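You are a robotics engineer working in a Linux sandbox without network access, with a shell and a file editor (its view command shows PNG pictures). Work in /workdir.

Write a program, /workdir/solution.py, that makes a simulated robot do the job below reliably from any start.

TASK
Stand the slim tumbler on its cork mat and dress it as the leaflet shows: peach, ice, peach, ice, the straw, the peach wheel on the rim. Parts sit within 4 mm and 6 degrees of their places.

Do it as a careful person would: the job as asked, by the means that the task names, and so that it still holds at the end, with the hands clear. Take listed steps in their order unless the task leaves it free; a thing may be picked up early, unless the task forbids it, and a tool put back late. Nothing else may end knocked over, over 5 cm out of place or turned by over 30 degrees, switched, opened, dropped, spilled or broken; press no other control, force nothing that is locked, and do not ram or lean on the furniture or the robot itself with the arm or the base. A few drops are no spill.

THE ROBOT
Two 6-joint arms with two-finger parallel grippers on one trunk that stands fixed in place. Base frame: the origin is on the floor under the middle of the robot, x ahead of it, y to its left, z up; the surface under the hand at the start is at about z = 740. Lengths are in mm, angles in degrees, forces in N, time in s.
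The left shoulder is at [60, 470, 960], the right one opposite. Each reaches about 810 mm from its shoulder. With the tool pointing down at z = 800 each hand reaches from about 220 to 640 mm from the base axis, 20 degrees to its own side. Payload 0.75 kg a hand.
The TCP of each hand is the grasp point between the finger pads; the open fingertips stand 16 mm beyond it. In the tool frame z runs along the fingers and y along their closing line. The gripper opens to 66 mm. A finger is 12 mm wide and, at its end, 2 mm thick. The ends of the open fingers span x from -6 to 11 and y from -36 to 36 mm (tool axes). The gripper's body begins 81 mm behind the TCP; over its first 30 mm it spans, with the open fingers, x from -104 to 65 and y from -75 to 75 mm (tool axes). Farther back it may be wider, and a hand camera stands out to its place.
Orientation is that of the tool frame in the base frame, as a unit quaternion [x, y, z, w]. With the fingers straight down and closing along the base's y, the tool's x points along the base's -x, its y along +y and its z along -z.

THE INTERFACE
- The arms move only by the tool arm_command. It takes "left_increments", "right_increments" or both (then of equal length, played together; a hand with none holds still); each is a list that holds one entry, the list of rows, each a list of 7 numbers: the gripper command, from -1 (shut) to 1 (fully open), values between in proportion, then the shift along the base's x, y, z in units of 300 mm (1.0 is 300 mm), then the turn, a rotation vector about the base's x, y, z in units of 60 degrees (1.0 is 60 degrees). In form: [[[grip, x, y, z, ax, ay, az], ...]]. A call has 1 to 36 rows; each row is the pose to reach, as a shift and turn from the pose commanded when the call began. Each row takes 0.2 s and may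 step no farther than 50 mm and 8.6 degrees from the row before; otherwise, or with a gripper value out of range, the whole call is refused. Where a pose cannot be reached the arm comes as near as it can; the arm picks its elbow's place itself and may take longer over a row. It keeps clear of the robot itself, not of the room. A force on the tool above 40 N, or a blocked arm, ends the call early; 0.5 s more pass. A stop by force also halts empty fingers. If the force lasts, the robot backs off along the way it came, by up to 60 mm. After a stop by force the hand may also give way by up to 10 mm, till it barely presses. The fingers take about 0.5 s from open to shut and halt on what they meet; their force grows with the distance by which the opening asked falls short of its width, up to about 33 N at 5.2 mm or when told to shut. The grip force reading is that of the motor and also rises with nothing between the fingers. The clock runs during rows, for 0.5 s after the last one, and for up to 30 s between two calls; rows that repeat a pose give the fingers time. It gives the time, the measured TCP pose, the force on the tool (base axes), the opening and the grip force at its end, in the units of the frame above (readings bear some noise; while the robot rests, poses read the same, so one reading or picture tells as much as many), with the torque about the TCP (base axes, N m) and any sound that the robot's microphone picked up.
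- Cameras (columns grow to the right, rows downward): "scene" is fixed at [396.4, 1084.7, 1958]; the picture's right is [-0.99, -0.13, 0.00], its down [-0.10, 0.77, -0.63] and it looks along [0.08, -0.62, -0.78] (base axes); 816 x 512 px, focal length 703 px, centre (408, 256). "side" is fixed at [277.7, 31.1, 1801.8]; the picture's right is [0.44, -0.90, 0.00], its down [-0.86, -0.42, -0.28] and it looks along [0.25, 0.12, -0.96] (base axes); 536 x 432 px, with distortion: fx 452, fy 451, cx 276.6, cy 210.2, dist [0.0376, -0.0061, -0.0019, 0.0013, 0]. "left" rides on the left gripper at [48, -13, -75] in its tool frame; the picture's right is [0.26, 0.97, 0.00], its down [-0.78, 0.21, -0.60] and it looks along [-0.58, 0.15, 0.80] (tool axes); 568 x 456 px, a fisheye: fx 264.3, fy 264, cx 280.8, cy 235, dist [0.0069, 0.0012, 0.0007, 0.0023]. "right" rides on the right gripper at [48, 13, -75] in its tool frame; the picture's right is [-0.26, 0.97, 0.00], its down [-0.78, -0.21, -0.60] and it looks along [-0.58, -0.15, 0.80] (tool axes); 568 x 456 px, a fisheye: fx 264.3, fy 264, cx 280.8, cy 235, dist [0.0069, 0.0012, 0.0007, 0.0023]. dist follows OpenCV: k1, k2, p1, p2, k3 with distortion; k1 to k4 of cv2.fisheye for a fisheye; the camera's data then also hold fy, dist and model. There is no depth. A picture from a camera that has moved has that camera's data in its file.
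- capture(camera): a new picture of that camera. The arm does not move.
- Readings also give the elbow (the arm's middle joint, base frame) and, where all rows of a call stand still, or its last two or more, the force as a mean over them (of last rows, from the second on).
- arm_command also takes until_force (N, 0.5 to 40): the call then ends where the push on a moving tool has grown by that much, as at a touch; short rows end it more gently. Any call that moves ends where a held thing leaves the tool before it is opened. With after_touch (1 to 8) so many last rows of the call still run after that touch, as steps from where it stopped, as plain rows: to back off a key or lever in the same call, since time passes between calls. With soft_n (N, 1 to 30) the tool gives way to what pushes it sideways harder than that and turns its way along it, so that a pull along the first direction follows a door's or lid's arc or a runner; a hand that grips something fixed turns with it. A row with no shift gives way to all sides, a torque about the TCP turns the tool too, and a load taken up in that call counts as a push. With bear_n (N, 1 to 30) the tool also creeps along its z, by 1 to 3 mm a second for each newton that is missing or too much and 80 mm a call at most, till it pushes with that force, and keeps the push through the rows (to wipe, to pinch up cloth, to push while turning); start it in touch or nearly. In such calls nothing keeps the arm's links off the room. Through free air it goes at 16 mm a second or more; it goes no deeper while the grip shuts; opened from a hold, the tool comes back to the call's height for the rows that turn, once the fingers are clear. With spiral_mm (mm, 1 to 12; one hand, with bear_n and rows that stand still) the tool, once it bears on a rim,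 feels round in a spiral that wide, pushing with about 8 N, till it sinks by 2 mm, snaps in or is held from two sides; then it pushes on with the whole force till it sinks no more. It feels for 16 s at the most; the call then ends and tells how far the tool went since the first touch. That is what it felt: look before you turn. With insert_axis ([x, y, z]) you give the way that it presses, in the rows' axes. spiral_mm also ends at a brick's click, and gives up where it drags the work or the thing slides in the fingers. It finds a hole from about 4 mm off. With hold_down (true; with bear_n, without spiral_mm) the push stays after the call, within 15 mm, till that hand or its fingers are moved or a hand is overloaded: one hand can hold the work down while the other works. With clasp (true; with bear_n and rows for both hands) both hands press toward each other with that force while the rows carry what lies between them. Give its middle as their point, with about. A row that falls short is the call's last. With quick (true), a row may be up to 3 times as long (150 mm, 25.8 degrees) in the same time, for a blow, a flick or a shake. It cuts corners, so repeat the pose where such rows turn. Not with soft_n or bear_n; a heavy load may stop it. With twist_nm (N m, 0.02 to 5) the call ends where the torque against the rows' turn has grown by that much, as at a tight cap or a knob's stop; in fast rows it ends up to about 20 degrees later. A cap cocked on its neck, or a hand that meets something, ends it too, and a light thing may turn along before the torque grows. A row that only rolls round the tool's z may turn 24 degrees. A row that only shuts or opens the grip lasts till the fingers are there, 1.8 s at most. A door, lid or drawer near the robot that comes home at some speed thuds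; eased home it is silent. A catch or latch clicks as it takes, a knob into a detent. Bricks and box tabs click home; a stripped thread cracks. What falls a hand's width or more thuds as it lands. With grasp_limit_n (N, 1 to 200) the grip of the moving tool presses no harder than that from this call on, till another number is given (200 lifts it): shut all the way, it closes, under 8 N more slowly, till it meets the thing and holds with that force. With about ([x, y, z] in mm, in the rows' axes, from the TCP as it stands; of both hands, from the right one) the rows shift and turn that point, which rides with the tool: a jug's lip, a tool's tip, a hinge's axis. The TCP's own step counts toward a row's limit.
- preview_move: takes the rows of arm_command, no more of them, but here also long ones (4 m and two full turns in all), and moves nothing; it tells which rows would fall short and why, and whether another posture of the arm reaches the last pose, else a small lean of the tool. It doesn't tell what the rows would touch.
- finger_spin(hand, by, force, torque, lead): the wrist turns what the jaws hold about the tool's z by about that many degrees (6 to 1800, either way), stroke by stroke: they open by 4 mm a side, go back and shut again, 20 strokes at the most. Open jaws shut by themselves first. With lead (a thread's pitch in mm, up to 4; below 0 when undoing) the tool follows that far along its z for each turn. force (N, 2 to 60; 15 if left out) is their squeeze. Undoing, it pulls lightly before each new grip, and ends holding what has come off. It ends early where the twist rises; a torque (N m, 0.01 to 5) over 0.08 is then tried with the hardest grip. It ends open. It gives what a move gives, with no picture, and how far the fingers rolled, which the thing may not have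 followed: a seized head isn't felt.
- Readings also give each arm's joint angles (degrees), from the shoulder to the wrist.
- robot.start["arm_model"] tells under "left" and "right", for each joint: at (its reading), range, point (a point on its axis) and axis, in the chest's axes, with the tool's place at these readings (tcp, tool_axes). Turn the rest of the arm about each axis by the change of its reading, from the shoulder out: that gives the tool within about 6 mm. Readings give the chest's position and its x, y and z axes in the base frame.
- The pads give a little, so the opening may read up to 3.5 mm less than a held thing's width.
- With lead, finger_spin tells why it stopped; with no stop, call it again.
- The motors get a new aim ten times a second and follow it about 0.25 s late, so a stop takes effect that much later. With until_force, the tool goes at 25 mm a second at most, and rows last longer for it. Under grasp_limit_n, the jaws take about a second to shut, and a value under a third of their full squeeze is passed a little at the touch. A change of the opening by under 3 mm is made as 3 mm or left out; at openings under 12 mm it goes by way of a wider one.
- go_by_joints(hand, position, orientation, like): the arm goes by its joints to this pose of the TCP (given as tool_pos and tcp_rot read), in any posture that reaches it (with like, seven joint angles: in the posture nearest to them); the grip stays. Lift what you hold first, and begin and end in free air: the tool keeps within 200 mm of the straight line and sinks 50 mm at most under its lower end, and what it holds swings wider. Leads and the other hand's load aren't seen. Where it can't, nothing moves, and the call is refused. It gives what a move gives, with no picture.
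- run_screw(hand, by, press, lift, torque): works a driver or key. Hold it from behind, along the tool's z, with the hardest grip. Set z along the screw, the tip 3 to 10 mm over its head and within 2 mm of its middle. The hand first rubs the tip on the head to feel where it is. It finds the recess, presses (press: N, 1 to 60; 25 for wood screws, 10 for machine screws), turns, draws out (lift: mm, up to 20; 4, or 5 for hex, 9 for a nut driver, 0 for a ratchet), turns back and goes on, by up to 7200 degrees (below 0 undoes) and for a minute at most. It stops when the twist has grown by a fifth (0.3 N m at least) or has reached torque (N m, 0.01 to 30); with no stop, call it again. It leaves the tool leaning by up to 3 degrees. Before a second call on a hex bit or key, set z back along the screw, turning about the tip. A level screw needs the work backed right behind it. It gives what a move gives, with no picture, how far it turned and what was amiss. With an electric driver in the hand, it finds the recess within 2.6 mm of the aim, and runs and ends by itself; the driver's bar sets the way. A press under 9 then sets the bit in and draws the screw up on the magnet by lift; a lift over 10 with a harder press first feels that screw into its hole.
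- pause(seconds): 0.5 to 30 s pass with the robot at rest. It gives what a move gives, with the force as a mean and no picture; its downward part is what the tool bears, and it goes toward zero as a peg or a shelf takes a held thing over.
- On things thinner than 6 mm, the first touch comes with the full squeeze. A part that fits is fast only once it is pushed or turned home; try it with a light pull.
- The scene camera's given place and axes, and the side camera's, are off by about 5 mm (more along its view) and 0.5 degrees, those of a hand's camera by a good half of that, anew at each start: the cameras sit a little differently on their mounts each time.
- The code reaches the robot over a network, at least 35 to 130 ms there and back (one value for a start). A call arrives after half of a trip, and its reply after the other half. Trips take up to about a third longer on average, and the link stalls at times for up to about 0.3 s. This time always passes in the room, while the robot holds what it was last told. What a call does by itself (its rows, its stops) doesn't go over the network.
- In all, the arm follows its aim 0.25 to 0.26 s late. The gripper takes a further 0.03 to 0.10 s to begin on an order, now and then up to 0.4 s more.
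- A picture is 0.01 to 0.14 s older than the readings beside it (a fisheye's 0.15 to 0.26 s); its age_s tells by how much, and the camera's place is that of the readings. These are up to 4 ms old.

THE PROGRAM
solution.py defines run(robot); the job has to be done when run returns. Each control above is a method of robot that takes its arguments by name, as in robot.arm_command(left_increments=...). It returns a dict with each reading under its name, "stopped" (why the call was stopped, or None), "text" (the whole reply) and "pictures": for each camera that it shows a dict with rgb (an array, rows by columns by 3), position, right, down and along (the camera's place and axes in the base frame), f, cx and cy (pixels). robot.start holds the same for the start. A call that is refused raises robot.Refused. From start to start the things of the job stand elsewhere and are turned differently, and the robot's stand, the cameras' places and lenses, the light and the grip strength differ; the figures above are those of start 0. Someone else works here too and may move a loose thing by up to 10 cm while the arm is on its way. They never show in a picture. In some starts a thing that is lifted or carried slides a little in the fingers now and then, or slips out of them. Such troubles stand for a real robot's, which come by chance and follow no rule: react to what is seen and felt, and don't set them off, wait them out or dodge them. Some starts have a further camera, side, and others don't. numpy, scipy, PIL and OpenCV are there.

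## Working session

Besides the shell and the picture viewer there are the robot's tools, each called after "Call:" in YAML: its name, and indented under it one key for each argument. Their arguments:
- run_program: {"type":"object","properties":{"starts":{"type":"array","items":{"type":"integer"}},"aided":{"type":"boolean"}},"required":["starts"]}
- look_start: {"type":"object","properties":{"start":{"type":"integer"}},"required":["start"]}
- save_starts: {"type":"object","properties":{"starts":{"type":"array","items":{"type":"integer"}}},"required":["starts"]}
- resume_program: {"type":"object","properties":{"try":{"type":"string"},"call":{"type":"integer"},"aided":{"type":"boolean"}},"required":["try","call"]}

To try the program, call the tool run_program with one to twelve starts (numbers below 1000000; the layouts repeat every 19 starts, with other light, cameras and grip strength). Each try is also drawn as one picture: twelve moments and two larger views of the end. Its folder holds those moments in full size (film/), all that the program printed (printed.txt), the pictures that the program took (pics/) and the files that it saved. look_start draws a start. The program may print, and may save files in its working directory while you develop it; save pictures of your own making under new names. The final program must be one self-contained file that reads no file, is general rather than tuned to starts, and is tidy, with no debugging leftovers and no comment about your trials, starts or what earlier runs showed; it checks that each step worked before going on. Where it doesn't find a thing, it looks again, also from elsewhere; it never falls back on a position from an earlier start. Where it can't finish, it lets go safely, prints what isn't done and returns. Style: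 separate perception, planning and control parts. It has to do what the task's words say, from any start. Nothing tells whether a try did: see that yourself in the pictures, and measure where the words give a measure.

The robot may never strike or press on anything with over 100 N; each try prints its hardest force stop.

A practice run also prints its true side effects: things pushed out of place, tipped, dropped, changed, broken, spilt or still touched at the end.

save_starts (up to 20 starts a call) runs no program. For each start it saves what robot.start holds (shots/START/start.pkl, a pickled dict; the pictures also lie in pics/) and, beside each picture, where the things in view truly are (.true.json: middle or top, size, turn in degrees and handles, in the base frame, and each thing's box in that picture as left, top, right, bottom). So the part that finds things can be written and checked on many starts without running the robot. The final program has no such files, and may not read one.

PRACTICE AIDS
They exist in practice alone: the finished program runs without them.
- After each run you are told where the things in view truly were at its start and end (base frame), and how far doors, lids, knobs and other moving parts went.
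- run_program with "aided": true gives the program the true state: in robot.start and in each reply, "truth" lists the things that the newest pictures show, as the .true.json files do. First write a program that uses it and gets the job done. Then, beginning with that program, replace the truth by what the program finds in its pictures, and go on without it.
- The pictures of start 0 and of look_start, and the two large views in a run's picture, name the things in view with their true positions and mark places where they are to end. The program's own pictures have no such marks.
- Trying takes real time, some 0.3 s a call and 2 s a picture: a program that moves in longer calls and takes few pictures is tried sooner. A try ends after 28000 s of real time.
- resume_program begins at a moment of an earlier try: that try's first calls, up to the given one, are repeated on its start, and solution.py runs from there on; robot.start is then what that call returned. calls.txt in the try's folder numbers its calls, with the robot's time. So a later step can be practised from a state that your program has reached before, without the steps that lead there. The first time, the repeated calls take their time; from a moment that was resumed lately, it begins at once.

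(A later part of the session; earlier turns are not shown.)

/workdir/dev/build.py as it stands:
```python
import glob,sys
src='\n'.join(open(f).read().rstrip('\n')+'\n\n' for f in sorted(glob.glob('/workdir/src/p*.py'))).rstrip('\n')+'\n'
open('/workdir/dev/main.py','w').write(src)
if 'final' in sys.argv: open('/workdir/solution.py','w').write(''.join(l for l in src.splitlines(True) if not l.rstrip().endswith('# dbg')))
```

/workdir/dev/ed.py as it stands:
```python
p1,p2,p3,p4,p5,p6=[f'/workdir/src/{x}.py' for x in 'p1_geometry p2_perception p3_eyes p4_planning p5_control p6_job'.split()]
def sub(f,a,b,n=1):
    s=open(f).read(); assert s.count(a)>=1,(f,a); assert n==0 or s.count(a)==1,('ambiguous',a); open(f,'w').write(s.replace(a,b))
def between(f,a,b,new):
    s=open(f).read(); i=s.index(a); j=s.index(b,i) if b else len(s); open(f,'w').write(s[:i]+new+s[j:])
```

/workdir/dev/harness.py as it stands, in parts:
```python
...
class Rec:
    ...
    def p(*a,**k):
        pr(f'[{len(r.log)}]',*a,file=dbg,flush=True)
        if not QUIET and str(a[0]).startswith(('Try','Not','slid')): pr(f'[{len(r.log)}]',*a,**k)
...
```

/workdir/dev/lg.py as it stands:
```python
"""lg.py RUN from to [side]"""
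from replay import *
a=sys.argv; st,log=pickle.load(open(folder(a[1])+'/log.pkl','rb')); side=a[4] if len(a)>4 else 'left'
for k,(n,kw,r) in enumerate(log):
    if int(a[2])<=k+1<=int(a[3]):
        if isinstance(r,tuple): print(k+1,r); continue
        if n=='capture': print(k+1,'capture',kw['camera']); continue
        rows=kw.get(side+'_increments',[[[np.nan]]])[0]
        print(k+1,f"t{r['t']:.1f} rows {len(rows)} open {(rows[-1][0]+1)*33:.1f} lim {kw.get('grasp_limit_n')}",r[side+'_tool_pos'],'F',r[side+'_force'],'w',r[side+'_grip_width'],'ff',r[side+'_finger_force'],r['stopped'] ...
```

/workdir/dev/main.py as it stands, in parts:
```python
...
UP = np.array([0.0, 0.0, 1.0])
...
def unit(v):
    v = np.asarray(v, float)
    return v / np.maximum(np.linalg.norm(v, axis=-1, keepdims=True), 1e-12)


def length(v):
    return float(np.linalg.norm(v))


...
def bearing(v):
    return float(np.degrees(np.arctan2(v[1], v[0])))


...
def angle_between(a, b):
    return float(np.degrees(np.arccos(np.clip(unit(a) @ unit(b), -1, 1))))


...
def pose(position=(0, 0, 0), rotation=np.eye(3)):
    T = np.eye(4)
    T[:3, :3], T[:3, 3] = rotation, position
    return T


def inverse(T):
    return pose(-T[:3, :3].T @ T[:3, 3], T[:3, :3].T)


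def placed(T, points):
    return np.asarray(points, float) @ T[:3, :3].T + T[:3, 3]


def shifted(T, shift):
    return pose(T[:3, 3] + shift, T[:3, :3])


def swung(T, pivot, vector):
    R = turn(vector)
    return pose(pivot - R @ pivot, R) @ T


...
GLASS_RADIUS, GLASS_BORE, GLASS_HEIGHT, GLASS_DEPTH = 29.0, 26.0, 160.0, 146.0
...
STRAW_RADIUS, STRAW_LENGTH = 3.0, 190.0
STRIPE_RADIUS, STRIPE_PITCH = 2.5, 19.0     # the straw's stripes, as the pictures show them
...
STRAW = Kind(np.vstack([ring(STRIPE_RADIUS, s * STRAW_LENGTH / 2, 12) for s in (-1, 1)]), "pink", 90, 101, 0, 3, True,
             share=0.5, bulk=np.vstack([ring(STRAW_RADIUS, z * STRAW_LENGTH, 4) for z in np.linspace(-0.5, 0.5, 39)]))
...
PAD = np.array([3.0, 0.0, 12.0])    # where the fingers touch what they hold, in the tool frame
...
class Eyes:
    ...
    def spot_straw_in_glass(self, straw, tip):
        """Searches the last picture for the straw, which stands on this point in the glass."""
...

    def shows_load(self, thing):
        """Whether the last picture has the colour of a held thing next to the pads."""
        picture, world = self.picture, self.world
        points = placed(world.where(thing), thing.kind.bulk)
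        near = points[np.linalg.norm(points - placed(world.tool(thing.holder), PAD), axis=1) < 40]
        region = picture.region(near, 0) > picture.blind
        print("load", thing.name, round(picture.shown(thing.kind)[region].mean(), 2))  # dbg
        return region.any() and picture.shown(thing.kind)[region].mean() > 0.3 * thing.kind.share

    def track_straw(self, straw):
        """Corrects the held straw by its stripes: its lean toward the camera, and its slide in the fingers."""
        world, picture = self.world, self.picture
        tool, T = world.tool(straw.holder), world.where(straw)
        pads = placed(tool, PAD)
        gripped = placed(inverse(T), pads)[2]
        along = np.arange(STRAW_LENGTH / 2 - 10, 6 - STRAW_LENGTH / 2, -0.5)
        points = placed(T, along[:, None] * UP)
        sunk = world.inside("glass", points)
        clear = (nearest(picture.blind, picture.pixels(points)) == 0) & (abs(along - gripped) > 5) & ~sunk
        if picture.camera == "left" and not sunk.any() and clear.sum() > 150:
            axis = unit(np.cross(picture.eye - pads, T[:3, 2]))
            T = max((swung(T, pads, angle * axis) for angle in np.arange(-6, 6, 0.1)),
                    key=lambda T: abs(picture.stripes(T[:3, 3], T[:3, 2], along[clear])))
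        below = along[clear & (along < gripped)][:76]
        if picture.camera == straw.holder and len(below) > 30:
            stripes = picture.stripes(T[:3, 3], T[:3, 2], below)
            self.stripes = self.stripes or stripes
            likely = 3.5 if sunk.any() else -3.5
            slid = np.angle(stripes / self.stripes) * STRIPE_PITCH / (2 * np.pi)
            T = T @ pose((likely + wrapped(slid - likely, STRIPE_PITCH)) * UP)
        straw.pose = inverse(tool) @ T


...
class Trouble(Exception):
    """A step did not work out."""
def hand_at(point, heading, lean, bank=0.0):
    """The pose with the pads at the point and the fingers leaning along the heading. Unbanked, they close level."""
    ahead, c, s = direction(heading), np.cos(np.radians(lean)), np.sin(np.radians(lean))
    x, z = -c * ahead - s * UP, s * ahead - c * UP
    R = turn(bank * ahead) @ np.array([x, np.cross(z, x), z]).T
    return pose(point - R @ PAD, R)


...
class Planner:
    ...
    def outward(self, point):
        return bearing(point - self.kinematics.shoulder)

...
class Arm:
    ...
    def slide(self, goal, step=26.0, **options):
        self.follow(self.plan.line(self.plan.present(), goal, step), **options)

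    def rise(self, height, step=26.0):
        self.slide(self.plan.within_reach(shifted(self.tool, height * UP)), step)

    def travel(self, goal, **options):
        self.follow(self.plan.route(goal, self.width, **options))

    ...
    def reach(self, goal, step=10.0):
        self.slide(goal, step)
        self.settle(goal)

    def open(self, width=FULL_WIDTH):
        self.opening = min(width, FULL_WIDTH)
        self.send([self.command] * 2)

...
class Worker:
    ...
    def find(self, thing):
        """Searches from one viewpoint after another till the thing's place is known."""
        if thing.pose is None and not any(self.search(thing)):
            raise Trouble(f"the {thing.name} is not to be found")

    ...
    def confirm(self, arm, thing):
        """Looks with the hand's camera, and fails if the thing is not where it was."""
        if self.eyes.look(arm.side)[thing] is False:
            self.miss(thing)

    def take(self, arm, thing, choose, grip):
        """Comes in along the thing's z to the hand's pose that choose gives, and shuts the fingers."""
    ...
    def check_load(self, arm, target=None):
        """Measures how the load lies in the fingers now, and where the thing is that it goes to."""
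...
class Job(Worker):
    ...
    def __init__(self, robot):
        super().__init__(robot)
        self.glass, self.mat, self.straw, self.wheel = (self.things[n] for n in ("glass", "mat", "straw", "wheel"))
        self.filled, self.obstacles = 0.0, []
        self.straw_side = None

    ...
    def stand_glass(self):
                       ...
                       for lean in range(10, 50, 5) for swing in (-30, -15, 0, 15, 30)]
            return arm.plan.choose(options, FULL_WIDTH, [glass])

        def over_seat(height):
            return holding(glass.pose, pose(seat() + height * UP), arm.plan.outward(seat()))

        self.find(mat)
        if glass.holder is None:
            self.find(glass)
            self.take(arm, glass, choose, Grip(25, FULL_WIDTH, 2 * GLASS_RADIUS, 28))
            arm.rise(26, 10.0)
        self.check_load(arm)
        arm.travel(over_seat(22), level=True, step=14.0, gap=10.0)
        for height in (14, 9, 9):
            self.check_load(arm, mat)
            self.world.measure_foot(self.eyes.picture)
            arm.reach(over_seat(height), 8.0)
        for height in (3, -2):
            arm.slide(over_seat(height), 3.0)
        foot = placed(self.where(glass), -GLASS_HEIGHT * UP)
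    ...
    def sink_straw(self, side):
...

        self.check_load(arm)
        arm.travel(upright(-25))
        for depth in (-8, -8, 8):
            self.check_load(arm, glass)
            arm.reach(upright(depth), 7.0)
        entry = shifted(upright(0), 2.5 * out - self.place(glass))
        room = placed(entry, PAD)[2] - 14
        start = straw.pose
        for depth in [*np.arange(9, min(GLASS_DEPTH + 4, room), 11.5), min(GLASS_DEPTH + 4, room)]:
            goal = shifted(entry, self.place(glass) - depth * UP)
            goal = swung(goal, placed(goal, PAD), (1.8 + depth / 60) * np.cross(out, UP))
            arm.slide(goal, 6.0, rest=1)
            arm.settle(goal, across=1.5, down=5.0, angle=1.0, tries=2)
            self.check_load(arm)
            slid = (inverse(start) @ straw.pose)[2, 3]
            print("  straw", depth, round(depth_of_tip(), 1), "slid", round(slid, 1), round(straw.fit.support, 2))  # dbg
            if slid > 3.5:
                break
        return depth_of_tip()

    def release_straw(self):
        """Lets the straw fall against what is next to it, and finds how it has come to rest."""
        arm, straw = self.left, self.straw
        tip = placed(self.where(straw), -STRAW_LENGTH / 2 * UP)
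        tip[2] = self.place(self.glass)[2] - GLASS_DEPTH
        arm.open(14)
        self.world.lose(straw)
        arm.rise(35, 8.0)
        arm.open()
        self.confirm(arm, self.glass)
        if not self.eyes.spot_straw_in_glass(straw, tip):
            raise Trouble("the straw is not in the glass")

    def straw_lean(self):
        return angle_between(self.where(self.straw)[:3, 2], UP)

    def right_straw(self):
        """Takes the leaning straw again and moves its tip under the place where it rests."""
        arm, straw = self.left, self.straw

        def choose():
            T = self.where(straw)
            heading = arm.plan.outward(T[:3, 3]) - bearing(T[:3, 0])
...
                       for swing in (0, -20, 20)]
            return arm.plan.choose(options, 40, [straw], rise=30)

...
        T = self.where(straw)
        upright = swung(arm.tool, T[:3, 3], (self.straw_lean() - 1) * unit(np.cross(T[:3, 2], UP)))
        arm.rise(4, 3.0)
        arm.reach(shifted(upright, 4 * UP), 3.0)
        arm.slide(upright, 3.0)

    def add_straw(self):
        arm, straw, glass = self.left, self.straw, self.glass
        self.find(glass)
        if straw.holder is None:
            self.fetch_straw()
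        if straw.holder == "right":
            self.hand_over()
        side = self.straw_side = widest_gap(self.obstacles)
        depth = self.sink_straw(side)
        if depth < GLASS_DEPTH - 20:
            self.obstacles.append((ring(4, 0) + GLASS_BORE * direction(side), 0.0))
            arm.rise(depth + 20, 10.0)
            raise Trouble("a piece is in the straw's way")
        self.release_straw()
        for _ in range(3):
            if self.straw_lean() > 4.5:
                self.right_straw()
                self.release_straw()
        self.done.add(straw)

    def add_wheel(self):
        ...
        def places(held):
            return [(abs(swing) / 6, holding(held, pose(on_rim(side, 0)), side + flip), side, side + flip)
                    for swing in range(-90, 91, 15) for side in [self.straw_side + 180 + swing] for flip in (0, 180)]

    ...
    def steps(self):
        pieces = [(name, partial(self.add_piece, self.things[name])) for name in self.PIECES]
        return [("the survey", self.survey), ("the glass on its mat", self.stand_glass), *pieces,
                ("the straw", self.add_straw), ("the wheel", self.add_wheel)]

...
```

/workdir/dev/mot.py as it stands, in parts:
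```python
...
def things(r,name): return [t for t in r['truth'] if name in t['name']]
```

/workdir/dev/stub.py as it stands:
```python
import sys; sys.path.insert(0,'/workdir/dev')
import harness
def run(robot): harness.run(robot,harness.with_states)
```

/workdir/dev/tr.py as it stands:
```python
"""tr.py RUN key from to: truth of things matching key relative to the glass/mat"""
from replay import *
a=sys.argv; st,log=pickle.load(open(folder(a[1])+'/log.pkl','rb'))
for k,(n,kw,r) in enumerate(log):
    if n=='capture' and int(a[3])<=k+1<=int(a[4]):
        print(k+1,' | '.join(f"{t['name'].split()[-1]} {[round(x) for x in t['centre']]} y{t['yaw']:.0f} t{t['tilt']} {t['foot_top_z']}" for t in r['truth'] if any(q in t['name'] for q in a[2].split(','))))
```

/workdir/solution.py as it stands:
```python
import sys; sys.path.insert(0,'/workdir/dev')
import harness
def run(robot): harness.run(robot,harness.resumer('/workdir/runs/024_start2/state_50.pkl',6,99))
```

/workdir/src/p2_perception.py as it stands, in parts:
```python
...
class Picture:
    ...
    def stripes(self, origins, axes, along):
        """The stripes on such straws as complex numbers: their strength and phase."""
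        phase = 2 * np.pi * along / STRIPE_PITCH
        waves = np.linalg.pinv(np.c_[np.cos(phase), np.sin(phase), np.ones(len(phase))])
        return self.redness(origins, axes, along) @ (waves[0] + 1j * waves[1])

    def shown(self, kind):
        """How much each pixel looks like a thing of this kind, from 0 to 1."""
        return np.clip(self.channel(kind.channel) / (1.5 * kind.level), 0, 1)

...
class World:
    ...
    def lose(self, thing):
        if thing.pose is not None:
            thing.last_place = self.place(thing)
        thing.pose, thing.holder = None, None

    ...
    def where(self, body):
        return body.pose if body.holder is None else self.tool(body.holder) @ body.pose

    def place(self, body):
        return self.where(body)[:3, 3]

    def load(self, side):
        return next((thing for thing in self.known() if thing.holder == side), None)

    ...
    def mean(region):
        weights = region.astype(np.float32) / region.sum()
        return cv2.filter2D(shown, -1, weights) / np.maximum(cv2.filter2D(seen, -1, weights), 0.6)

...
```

```bash
cd /workdir/dev && cat > e8.py <<'E'
from ed import *
between(p3,'    def shows_load(self, thing):','    def track_straw','''    def shows_load(self, thing):
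        """Whether the last picture has the held straw or wheel next to the pads."""
        picture, T = self.picture, self.world.where(thing)
        if thing.kind is STRAW:
            along = placed(inverse(thing.pose), PAD)[2] - 10 - np.arange(STRIPE_PITCH)
            print("load", thing.name, round(abs(picture.stripes(T[:3, 3], T[:3, 2], along)), 2))  # dbg
            return abs(picture.stripes(T[:3, 3], T[:3, 2], along)) > 0.08
        region = picture.region(placed(T, thing.kind.shape), 0) > picture.blind
        return region.any() and picture.shown(thing.kind)[region].mean() > 0.3

''')
sub(p3,'''        if picture.camera == "left" and not sunk.any() and clear.sum() > 150:
''','''        if sunk.any():
            off = (placed(T, -STRAW_LENGTH / 2 * UP) - world.place(world.things["glass"])) * [1, 1, 0]
            beyond_wall = max(length(off) - (GLASS_BORE - STRAW_RADIUS), 0)
            T = swung(T, pads, np.degrees(beyond_wall / (gripped + STRAW_LENGTH / 2)) * np.cross(UP, unit(off)))
        elif picture.camera == "left" and clear.sum() > 150:
''')
sub(p6,'''        start = straw.pose
''','''        start, slid = straw.pose, 0.0
''')
sub(p6,'''            slid = (inverse(start) @ straw.pose)[2, 3]
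''','''            before, slid = slid, placed(inverse(start), PAD)[2] - placed(inverse(straw.pose), PAD)[2]
''')
sub(p6,'if slid > 3.5:','if slid - before > 3 or slid > 7:')
sub(p6,'''        self.release_straw()
        for _ in range(3):
            if self.straw_lean() > 4.5:
                self.right_straw()
                self.release_straw()
        self.done.add(straw)
''','''        self.release_straw()
        self.done.add(straw)
''')
between(p6,'    def release_straw(self):','    def add_straw','''    def release_straw(self):
        arm, straw = self.left, self.straw
        self.straw_tip = (placed(self.where(straw), -STRAW_LENGTH / 2 * UP) - self.place(self.glass)) * [1, 1, 0]
        arm.open(14)
        self.world.lose(straw)
        arm.rise(35, 8.0)
        arm.open()

    def measure_straw(self):
        """Finds the straw in the glass. Returns its lean."""
        arm, glass = self.left, self.glass
        for swing in (0, -25, 25):
            self.find(glass)
            rim = self.place(glass)
            arm.travel(hand_at(rim + 70 * UP, arm.plan.outward(rim) + swing, 29))
            self.confirm(arm, glass)
            if self.eyes.spot_straw_in_glass(self.straw, self.place(glass) + self.straw_tip - GLASS_DEPTH * UP):
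                return angle_between(self.straw.pose[:3, 2], UP)
        raise Trouble("the straw does not show in the glass")

    def right_straw(self):
        """While the straw leans, takes it again and moves its tip under the place where it rests."""
        arm, straw = self.left, self.straw

        def choose():
            T = self.where(straw)
            heading = arm.plan.outward(T[:3, 3]) - bearing(T[:3, 0])
            options = [(abs(swing) / 10, T @ hand_at((STRAW_LENGTH / 2 - self.STRAW_GRIP.depth) * UP, heading + swing, 29))
                       for swing in (0, -20, 20)]
            return arm.plan.choose(options, 40, [straw], rise=30)

        if straw.holder is not None:
            self.release_straw()
        for _ in range(3):
            lean = self.measure_straw()
            if lean < 4.5:
                return
            self.take(arm, straw, choose, self.STRAW_GRIP)
            T = self.where(straw)
            upright = swung(arm.tool, T[:3, 3], (lean - 1) * unit(np.cross(T[:3, 2], UP)))
            arm.rise(4, 3.0)
            arm.reach(shifted(upright, 4 * UP), 3.0)
            arm.slide(upright, 3.0)
            self.check_load(arm)
            self.release_straw()
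        self.measure_straw()

''')
sub(p6,'side = self.straw_side = widest_gap','side = widest_gap')
sub(p6,'self.straw_side = None','self.straw_tip = None      # from the middle of the glass')
sub(p6,'[self.straw_side + 180 + swing]','[bearing(self.place(glass) - self.place(self.straw)) + swing]')
sub(p6,'("the straw", self.add_straw), ','("the straw", self.add_straw), ("the straw upright", self.right_straw),\n                ')
sub(p6,'''        self.find(glass)
        if wheel.holder is None:''','''        self.find(glass)
        if self.straw.pose is None:
            self.measure_straw()
        if wheel.holder is None:''')
E
python e8.py; python build.py; cp stub.py ../solution.py; cat > sm.sh <<'E'
#!/bin/bash
# summary of runs
for d in /workdir/runs/$1_*; do echo "== $(basename $d)"; grep -v "  straw \|load\|  wheel\|pinch\|Trying\|took" $d/dbg.txt | cut -c1-110 | sed 's/array//; s/  */ /g' | tr '\n' ';'; echo; python /workdir/dev/fin.py $d; done
E
chmod +x sm.sh; cat > fin.py <<'E'
import sys,pickle,numpy as np
st,log=pickle.load(open(sys.argv[1]+'/log.pkl','rb')); last={}; pieces=[]
for n,kw,r in log:
    if n=='capture' and r.get('truth'):
        for t in r['truth']: last[t['name']]=t
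        g=last.get('slim sugared tumbler')
        if g:
            for t in r['truth']:
                if t['name'] in('peach piece','ice block') and np.linalg.norm(np.subtract(t['centre'],g['centre'])[:2])<15 and t['centre'][2]<880:
                    pieces=[p for p in pieces if abs(p['centre'][2]-t['centre'][2])>12]+[t]
if not last: sys.exit()
c=lambda n:np.array(last[n]['centre']); G=c('slim sugared tumbler'); o=[f"TRUE glass {(G-c('rimmed cork mat')-[0,0,80]).tolist()}"]
o+=[f"{p['name'][0]}{np.linalg.norm((p['centre']-G)[:2]):.0f}/z{p['centre'][2]:.0f}/t{p['tilt']}" for p in sorted(pieces,key=lambda p:p['centre'][2])]
for n in ('striped straw','peach wheel'):
    if n in last:
        d=c(n)-G; a=np.degrees(np.arctan2(d[1],d[0])); o.append(f"{n.split()[1]} r{np.hypot(*d[:2]):.0f} az{a:.0f} z{c(n)[2]:.0f} t{last[n]['tilt']}"+(f" yaw{(last[n]['yaw']-a+90)%180-90:.0f}" if 'wheel' in n else ''))
print(' '.join(o))
E
```

```text
(no output)
```

Call:
run_program:
  starts: [0,1,3,4]
  aided: true

```text
start 0: the program ran to its end; ended at 452 s after 346 calls; force stops 0; side effects: pg straw broken; picture: runs/028_start0/film.png
truly, at the start (base frame, mm): rimmed cork mat middle [588.0, 239.0, 745.0], turned -75.0 degrees; slim sugared tumbler middle [538.0, 382.0, 820.0], turned -92.0 degrees; peach piece middle [418.0, 125.0, 764.0], turned -91.0 degrees; ice block middle [678.0, 501.0, 760.0], turned -112.0 degrees; peach piece middle [456.0, 69.0, 764.0], turned -111.0 degrees; ice block middle [647.0, 450.0, 760.0], turned -126.0 degrees; peach wheel middle [418.0, 17.0, 786.0], turned -103.0 degrees; striped straw middle [611.0, -86.0, 841.0], turned -90.0 degrees; garnish board middle [430.0, 65.0, 761.0], turned -103.0 degrees
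truly, at the end (base frame, mm): rimmed cork mat middle [588.0, 239.0, 745.0], turned -75.0 degrees; slim sugared tumbler middle [587.0, 239.0, 825.0], turned -106.0 degrees; peach piece middle [593.0, 244.0, 832.0], turned -116.0 degrees; ice block middle [587.0, 246.0, 863.0], turned -98.0 degrees; peach piece middle [592.0, 235.0, 773.0], turned 129.0 degrees; ice block middle [581.0, 242.0, 802.0], turned -114.0 degrees; peach wheel middle [418.0, 17.0, 786.0], turned -103.0 degrees; striped straw middle [417.0, 57.0, 775.0], turned -26.0 degrees; garnish board middle [430.0, 65.0, 761.0], turned -103.0 degrees; wooden straw stand middle [554.0, -62.0, 765.0], turned -132.0 degrees; steel ice pan middle [665.0, 475.0, 746.0], turned -120.0 degrees
  STOP stopped in row 3 (right hand): the held thing left the tool; the commanded pose is now the measured one
[258] Trying again, as the straw has slipped out of the fingers.
[301] Trying again, as the straw has slipped out of the fingers.
[317] Trying again, as the straw is not to be found.
[332] Trying again, as the straw is not to be found.
[346] Trying again, as the straw is not to be found.
[346] Not done: the straw, the straw upright, the wheel
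calls 346 pics 99 cpu 25

start 1: the program ran to its end; ended at 474 s after 398 calls; force stops 0; side effects: none; picture: runs/028_start1/film.png
truly, at the start (base frame, mm): rimmed cork mat middle [581.0, 267.0, 745.0], turned -120.0 degrees; slim sugared tumbler middle [449.0, 379.0, 820.0], turned -112.0 degrees; peach piece middle [429.0, 144.0, 764.0], turned -115.0 degrees; ice block middle [605.0, 595.0, 760.0], turned -78.0 degrees; peach piece middle [442.0, 78.0, 764.0], turned -135.0 degrees; ice block middle [609.0, 535.0, 760.0], turned -92.0 degrees; peach wheel middle [387.0, 45.0, 786.0], turned -127.0 degrees; striped straw middle [571.0, -100.0, 841.0], turned -68.0 degrees; garnish board middle [416.0, 85.0, 761.0], turned -127.0 degrees; wooden straw stand middle [568.0, -100.0, 765.0], turned -68.0 degrees; steel ice pan middle [610.0, 567.0, 746.0], turned -86.0 degrees
truly, at the end (base frame, mm): rimmed cork mat middle [581.0, 267.0, 745.0], turned -120.0 degrees; slim sugared tumbler middle [580.0, 266.0, 825.0], turned -121.0 degrees; peach piece middle [573.0, 267.0, 833.0], turned -111.0 degrees; ice block middle [577.0, 271.0, 864.0], turned -101.0 degrees; peach piece middle [574.0, 264.0, 773.0], turned 87.0 degrees; ice block middle [579.0, 261.0, 803.0], turned 149.0 degrees; peach wheel middle [558.0, 282.0, 909.0], turned -33.0 degrees; striped straw middle [593.0, 249.0, 853.0], turned 16.0 degrees; peach cube middle [349.0, -549.0, 753.0], turned -105.0 degrees; cocktail cherry middle [396.0, -561.0, 753.0], turned -78.0 degrees; steel ice pan middle [610.0, 567.0, 746.0], turned -86.0 degrees; square fruit dish middle [366.0, -579.0, 746.0], turned -105.0 degrees; peach cube middle [383.0, -609.0, 753.0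], turned -87.0 degrees; wooden straw stand middle [569.0, -100.0, 765.0], turned -68.0 degrees
calls 398 pics 97 cpu 22

start 3: the program ran to its end; ended at 446 s after 375 calls; force stops 0; side effects: none; picture: runs/028_start3/film.png
truly, at the start (base frame, mm): rimmed cork mat middle [563.0, 213.0, 745.0], turned -118.0 degrees; slim sugared tumbler middle [519.0, 400.0, 820.0], turned -82.0 degrees; peach piece middle [405.0, 117.0, 764.0], turned -127.0 degrees; ice block middle [598.0, 549.0, 760.0], turned -62.0 degrees; peach piece middle [403.0, 49.0, 764.0], turned -147.0 degrees; ice block middle [618.0, 493.0, 760.0], turned -76.0 degrees; peach wheel middle [342.0, 29.0, 786.0], turned -139.0 degrees; striped straw middle [495.0, -83.0, 841.0], turned -134.0 degrees; garnish board middle [380.0, 62.0, 761.0], turned -139.0 degrees; wooden straw stand middle [494.0, -80.0, 765.0], turned -134.0 degrees
truly, at the end (base frame, mm): rimmed cork mat middle [563.0, 213.0, 745.0], turned -118.0 degrees; slim sugared tumbler middle [560.0, 214.0, 825.0], turned -100.0 degrees; peach piece middle [568.0, 211.0, 832.0], turned -108.0 degrees; ice block middle [553.0, 215.0, 803.0], turned -109.0 degrees; peach piece middle [564.0, 210.0, 773.0], turned -30.0 degrees; ice block middle [555.0, 216.0, 863.0], turned -101.0 degrees; peach wheel middle [569.0, 188.0, 909.0], turned -73.0 degrees; striped straw middle [559.0, 235.0, 853.0], turned -53.0 degrees; peach cube middle [349.0, -549.0, 753.0], turned -105.0 degrees; steel ice pan middle [610.0, 523.0, 746.0], turned -70.0 degrees; cocktail cherry middle [396.0, -561.0, 753.0], turned -78.0 degrees; square fruit dish middle [366.0, -579.0, 746.0], turned -105.0 degrees; wooden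 straw stand middle [495.0, -80.0, 765.0], turned -134.0 degrees; peach cube middle [383.0, -609.0, 753.0], turned -87.0 degrees
calls 375 pics 97 cpu 22

start 4: the program ran to its end; ended at 610 s after 503 calls; force stops 0; side effects: pg straw broken; picture: runs/028_start4/film.png
truly, at the start (base frame, mm): rimmed cork mat middle [574.0, 240.0, 745.0], turned -114.0 degrees; slim sugared tumbler middle [684.0, 384.0, 820.0], turned -123.0 degrees; peach piece middle [458.0, 144.0, 764.0], turned -99.0 degrees; ice block middle [592.0, 536.0, 760.0], turned -95.0 degrees; peach piece middle [489.0, 84.0, 764.0], turned -119.0 degrees; ice block middle [578.0, 479.0, 760.0], turned -109.0 degrees; peach wheel middle [444.0, 37.0, 786.0], turned -111.0 degrees; striped straw middle [574.0, -179.0, 841.0], turned -74.0 degrees; garnish board middle [462.0, 84.0, 761.0], turned -111.0 degrees; wooden straw stand middle [571.0, -178.0, 765.0], turned -74.0 degrees; steel ice pan middle [587.0, 508.0, 746.0], turned -103.0 degrees
truly, at the end (base frame, mm): rimmed cork mat middle [574.0, 240.0, 745.0], turned -114.0 degrees; slim sugared tumbler middle [573.0, 240.0, 825.0], turned -141.0 degrees; peach piece middle [581.0, 237.0, 833.0], turned -113.0 degrees; ice block middle [567.0, 242.0, 864.0], turned -117.0 degrees; peach piece middle [568.0, 238.0, 773.0], turned 137.0 degrees; ice block middle [567.0, 244.0, 804.0], turned 157.0 degrees; peach wheel middle [549.0, 227.0, 909.0], turned 26.0 degrees; striped straw middle [589.0, 253.0, 853.0], turned 14.0 degrees; steel ice pan middle [587.0, 508.0, 746.0], turned -103.0 degrees; peach cube middle [349.0, -548.0, 753.0], turned -105.0 degrees; cocktail cherry middle [396.0, -561.0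, 753.0], turned -78.0 degrees; wooden straw stand middle [519.0, -115.0, 765.0], turned -140.0 degrees; square fruit dish middle [366.0, -579.0, 746.0], turned -105.0 degrees; peach cube middle [384.0, -609.0, 753.0], turned -87.0 degrees
  STOP stopped in row 5 (left hand): the held thing left the tool; the commanded pose is now the measured one
[23] Trying again, as the left arm was stopped: stopped in row 5 (left hand): the held thing left the tool; the commanded pose is now the measured one.
  STOP stopped in row 3 (right hand): the held thing left the tool; the commanded pose is now the measured one
[280] Trying again, as the straw has slipped out of the fingers.
[424] slid? wheel False
[427] Trying again, as the wheel has slipped out of the fingers.
[446] slid? wheel False
[448] Trying again, as the wheel has slipped out of the fingers.
calls 503 pics 132 cpu 29
```

```bash
cd /workdir/dev; ./sm.sh 028
```

```text
== 028_start0
[46] glass offset [-0.2 -0.3 -0.1] tilt 0.3;[93] in glass peach 1 0.59 (([ 4.4, -0.7, -130.9]), 34);[95] gone pan 1.0;[146] in glass ice 1 0.24 (([ -1.2, 4. , -100.7]), -20);[191] in glass peach 2 0.73 (([ 6.5, 3.7, -71.1]), -24);[237] in glass ice 2 0.43 (([ -1.7, 5.1, -40. ]), -1);[261] gone stand 0.03;[300] gap 244.0 [ 6.3 7.1 12.2 7. ];[346] Not done: the straw, the straw upright, the wheel;
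TRUE glass [-1.0, 0.0, 0.0] p6/z773/t92 i7/z802/t10 p8/z832/t6 i7/z863/t7 straw r249 az-133 z775 t104 wheel r279 az-127 z786 t0 yaw24
== 028_start1
[46] glass offset [-0.7 0.7 -0.5] tilt 0.2;[102] in glass peach 1 0.69 (([ -4.9, -2.7, -131.1]), -4);[154] in glass ice 1 0.56 (([ -2.1, -3.3, -101.4]), -29);[189] in glass peach 2 0.61 (([ -7.2, 3.8, -70.9]), -21);[236] in glass ice 2 0.36 (([ -3.7, 4.3, -40.2]), -6);[289] gap 336.0 [ 9.1 5.1 14. 7.8];[339] straw in glass 0.3 2.9 [ 16.6 -10.8 -51.1];[396] wheel 147.15489386153104 327.15489386153104 [ 0.9 0.4 -0.4] [-0.5 -0.8 -0. ];
TRUE glass [-1.0, -1.0, 0.0] p6/z773/t92 i5/z803/t3 p7/z833/t9 i6/z864/t14 straw r21 az-53 z853 t6 wheel r27 az144 z909 t0 yaw3
== 028_start3
[46] glass offset [-1.8 0.9 -0.7] tilt 0.0;[90] in glass peach 1 0.7 (([ 2.4, -5.7, -131.4]), -29);[141] in glass ice 1 0.55 (([ -2.9, -2.7, -101.1]), -17);[184] in glass peach 2 0.63 (([ 8. , -1.7, -71.1]), -18);[228] in glass ice 2 0.33 (([ -4.4, 1.5, -39.6]), 2);[273] gap 92.0 [6.9 7.1 4.2 2. ];[326] straw in glass 0.26 3.2 [ -0.5 21. -51.1];[373] wheel -73.53608841329932 -73.53608841329932 [ 1.2 -0.1 -1.7] [-1. -0.3 0. ];
TRUE glass [-3.0, 1.0, 0.0] p6/z773/t0 i7/z803/t87 p9/z832/t6 i5/z863/t15 straw r21 az93 z853 t7 wheel r28 az-71 z909 t0 yaw-2
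== 028_start4
[65] glass offset [ 0.6 0.1 -1. ] tilt 0.2;[117] in glass peach 1 0.58 (([ -3.4, -1.1, -130.9]), -44);[162] in glass ice 1 0.58 (([ -1.6, 0.6, -101.1]), -21);[205] in glass peach 2 0.61 (([ 7.9, -1.7, -70.8]), -24);[257] in glass ice 2 0.25 (([ 0.8, -2.7, -39.3]), -30);[283] gone stand 0.0;[326] gap 64.0 [7.6 4.8 4.4 6.8];[371] straw in glass 0.29 8.5 [ 16.1 8.7 -52. ];[403] straw in glass 0.21 1.3 [ 18.7 9.1 -51. ];[424] slid? wheel False;[446] slid? wheel False;[501] wheel -154.89653379764607 25.10346620235393 [ 0.8 -1.5 0.4] [ 0.4 -0.9 -0. ];
TRUE glass [-1.0, 0.0, 0.0] p5/z773/t180 i7/z804/t7 p9/z833/t7 i6/z864/t19 straw r21 az39 z853 t9 wheel r27 az-152 z909 t0 yaw-2
```

```bash
cd /workdir/dev && python lg.py 28/0 244 262 right | cut -c1-140; python tr.py 28/0 striped,stand 238 266; echo; python lg.py 28/4 272 281 right | cut -c1-140;  python tr.py 28/4 striped,stand 258 286; grep -h "pinch\|took straw\|took wheel" ../runs/028_*/dbg.txt | tr '\n' ';' | sed 's/  */ /g'
```

```text
244 capture right
245 t298.7 rows 4 open 40.0 lim None [617.8, -103.8, 963.1] F [-0.7, -0.6, 3.4] w 39.9 ff 0.1 
246 t299.7 rows 2 open 40.0 lim None [617.0, -104.4, 961.2] F [15.1, 6.1, -3.3] w 39.9 ff 0.0 
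247 t300.6 rows 2 open 40.0 lim None [615.7, -103.2, 962.9] F [9.8, 4.2, -5.6] w 39.9 ff 0.0 
248 capture right
249 t303.4 rows 10 open 40.0 lim None [612.6, -102.8, 857.1] F [-6.9, -2.4, 4.0] w 39.9 ff 0.0 
250 t304.3 rows 2 open 40.0 lim None [616.1, -102.1, 855.1] F [-10.3, -3.9, 4.6] w 39.9 ff 0.1 
251 t305.3 rows 2 open 40.0 lim None [616.6, -102.0, 856.1] F [9.9, 5.0, -7.7] w 39.9 ff 0.1 
252 capture right
253 t306.6 rows 2 open 12.0 lim None [617.0, -102.1, 856.5] F [2.5, 2.0, -5.9] w 12.0 ff 0.0 
254 t308.6 rows 3 open 4.3 lim 2 [617.1, -101.8, 857.3] F [3.5, 1.9, -1.4] w 4.5 ff 0.2 stopped in row 3 (right hand): the held thing left t
255 capture right
256 t311.1 rows 9 open 4.3 lim None [618.4, -102.2, 914.8] F [2.6, 0.3, -5.7] w 4.5 ff 0.1 
257 t314.8 rows 15 open 4.3 lim None [416.0, -8.8, 949.6] F [10.1, 9.1, -3.5] w 3.6 ff 0.1 
258 capture right
259 t315.9 rows 2 open 13.6 lim None [416.2, -9.8, 949.0] F [7.9, 6.6, -3.7] w 13.5 ff 0.0 
260 t320.1 rows 18 open 13.6 lim None [492.1, -167.6, 1005.2] F [11.7, 7.7, -0.3] w 13.5 ff 0.1 
261 capture right
262 t323.3 rows 11 open 13.6 lim None [493.0, -219.1, 978.8] F [1.2, 0.3, 4.2] w 13.5 ff 0.0 
240 straw [611, -86, 841] y-90 t2 [746.0, 936.0] | stand [609, -84, 765] y-90 t0 [740.0, 790.0]
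242 straw [611, -86, 841] y-90 t2 [746.0, 936.0] | stand [609, -84, 765] y-90 t0 [740.0, 790.0]
244 straw [611, -86, 841] y-90 t2 [746.0, 936.0] | stand [609, -84, 765] y-90 t0 [740.0, 790.0]
248 straw [611, -86, 841] y-90 t2 [746.0, 936.0] | stand [609, -84, 765] y-90 t0 [740.0, 790.0]
252 straw [611, -86, 841] y-90 t2 [746.0, 936.0] | stand [609, -84, 765] y-90 t0 [740.0, 790.0]
255 straw [612, -86, 841] y-88 t3 [746.0, 936.0] | stand [609, -84, 765] y-90 t0 [740.0, 790.0]
258 straw [549, -64, 841] y-71 t4 [746.0, 936.0] | stand [554, -62, 765] y-132 t0 [740.0, 790.0]
261 straw [549, -64, 841] y-71 t4 [746.0, 936.0] | stand [554, -62, 765] y-132 t0 [740.0, 790.0]
263 straw [549, -64, 841] y-71 t4 [746.0, 936.0] | stand [554, -62, 765] y-132 t0 [740.0, 790.0]
265 straw [549, -64, 841] y-71 t4 [746.0, 936.0] | stand [554, -62, 765] y-132 t0 [740.0, 790.0]

272 t322.8 rows 2 open 40.0 lim None [571.9, -197.6, 844.1] F [1.7, 0.8, -7.0] w 40.1 ff 0.0 
273 t323.7 rows 2 open 40.0 lim None [572.7, -196.4, 849.4] F [2.8, 0.8, -6.6] w 40.1 ff 0.0 
274 t324.7 rows 2 open 40.0 lim None [573.1, -196.7, 848.9] F [-3.4, -2.0, 3.4] w 40.1 ff 0.0 
275 t325.8 rows 2 open 12.0 lim None [572.4, -196.9, 847.3] F [-5.3, -1.9, 2.9] w 12.0 ff 0.0 
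276 t327.8 rows 3 open 4.3 lim 2 [572.8, -196.9, 847.5] F [-0.5, -0.4, 0.2] w 4.6 ff 0.2 stopped in row 3 (right hand): the held thing left 
277 capture right
278 t330.3 rows 9 open 4.3 lim None [574.9, -195.6, 906.8] F [-0.1, 0.7, -6.8] w 4.6 ff 0.1 
279 t334.2 rows 16 open 4.3 lim None [423.4, -4.1, 944.8] F [-9.5, -8.8, -1.0] w 4.6 ff 0.0 
280 capture right
281 t335.3 rows 2 open 14.6 lim None [424.5, -4.4, 945.1] F [-9.1, -8.2, -1.0] w 14.6 ff 0.0 
260 straw [574, -179, 841] y-74 t2 [746.0, 936.0] | stand [571, -178, 765] y-74 t0 [740.0, 790.0]
262 straw [574, -179, 841] y-74 t2 [746.0, 936.0] | stand [571, -178, 765] y-74 t0 [740.0, 790.0]
264 straw [574, -179, 841] y-74 t2 [746.0, 936.0] | stand [571, -178, 765] y-74 t0 [740.0, 790.0]
266 straw [574, -179, 841] y-74 t2 [746.0, 936.0] | stand [571, -178, 765] y-74 t0 [740.0, 790.0]
271 straw [574, -179, 841] y-74 t2 [746.0, 936.0] | stand [571, -178, 765] y-74 t0 [740.0, 790.0]
277 straw [574, -179, 841] y-77 t2 [746.0, 936.0] | stand [571, -178, 765] y-74 t0 [740.0, 790.0]
280 straw [522, -121, 841] y-107 t6 [746.0, 936.0] | stand [518, -115, 765] y-140 t0 [740.0, 790.0]
283 straw [522, -121, 841] y-107 t6 [746.0, 936.0] | stand [518, -115, 765] y-140 t0 [740.0, 790.0]
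285 straw [522, -121, 841] y-107 t6 [746.0, 936.0] | stand [518, -115, 765] y-140 t0 [740.0, 790.0]
[254] pinch 1.0 4.5;[254] took straw off [ 0.1 0.2 -0.5] width 4.5;[278] pinch 1.0 3.6;[278] took straw off [ 0.4 0.6 -0.6] width 3.6;[296] pinch 1.0 3.9;[296] took straw off [-1.4 -0.4 -0.1] width 3.9;[258] pinch 1.0 4.8;[260] pinch 1.0 4.8;[262] pinch 1.3 4.4;[262] took straw off [-0.7 -0.6 0.2] width 4.4;[283] pinch 1.0 4.8;[285] pinch 1.0 4.4;[285] took straw off [-0.6 0.4 -0.6] width 4.4;[364] pinch 1.0 8.4;[364] took wheel off [-0.1 -0.9 -0.2] width 8.4;[248] pinch 1.0 4.7;[248] took straw off [ 1.1 -0.4 -0.1] width 4.7;[269] pinch 1.0 4.7;[269] took straw off [-1.1 -0.1 -0.4] width 4.7;[346] pinch 1.0 9.4;[346] took wheel off [ 0.2 -0.5 0.2] width 9.4;[276] pinch 1.0 4.6;[276] took straw off [1.6 0.4 0.1] width 4.6;[302] pinch 1.0 4.6;[302] took straw off [0. 0.1 0.1] width 4.6;[322] pinch 1.0 4.3;[322] took straw off [ 1.2 0.5 -0.3] width 4.3;[385] pinch 1.0 4.8;[387] pinch 1.0 4.3;[387] took straw off [-1.2 -0.1 -0.5] width 4.3;[418] pinch 1.0 9.6;[420] pinch 1.0 9.6;[422] pinch 1.3 7.7;[422] took wheel off [ 0.1 -0.9 1. ] width 7.7;[444] pinch 1.0 7.7;[444] took wheel off [-0.2 0.3 -1.2] width 7.7;[468] pinch 1.0 9.6;[470] pinch 1.0 7.7;[470] took wheel off [1.1 0.6 0.5] width 7.7;
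```

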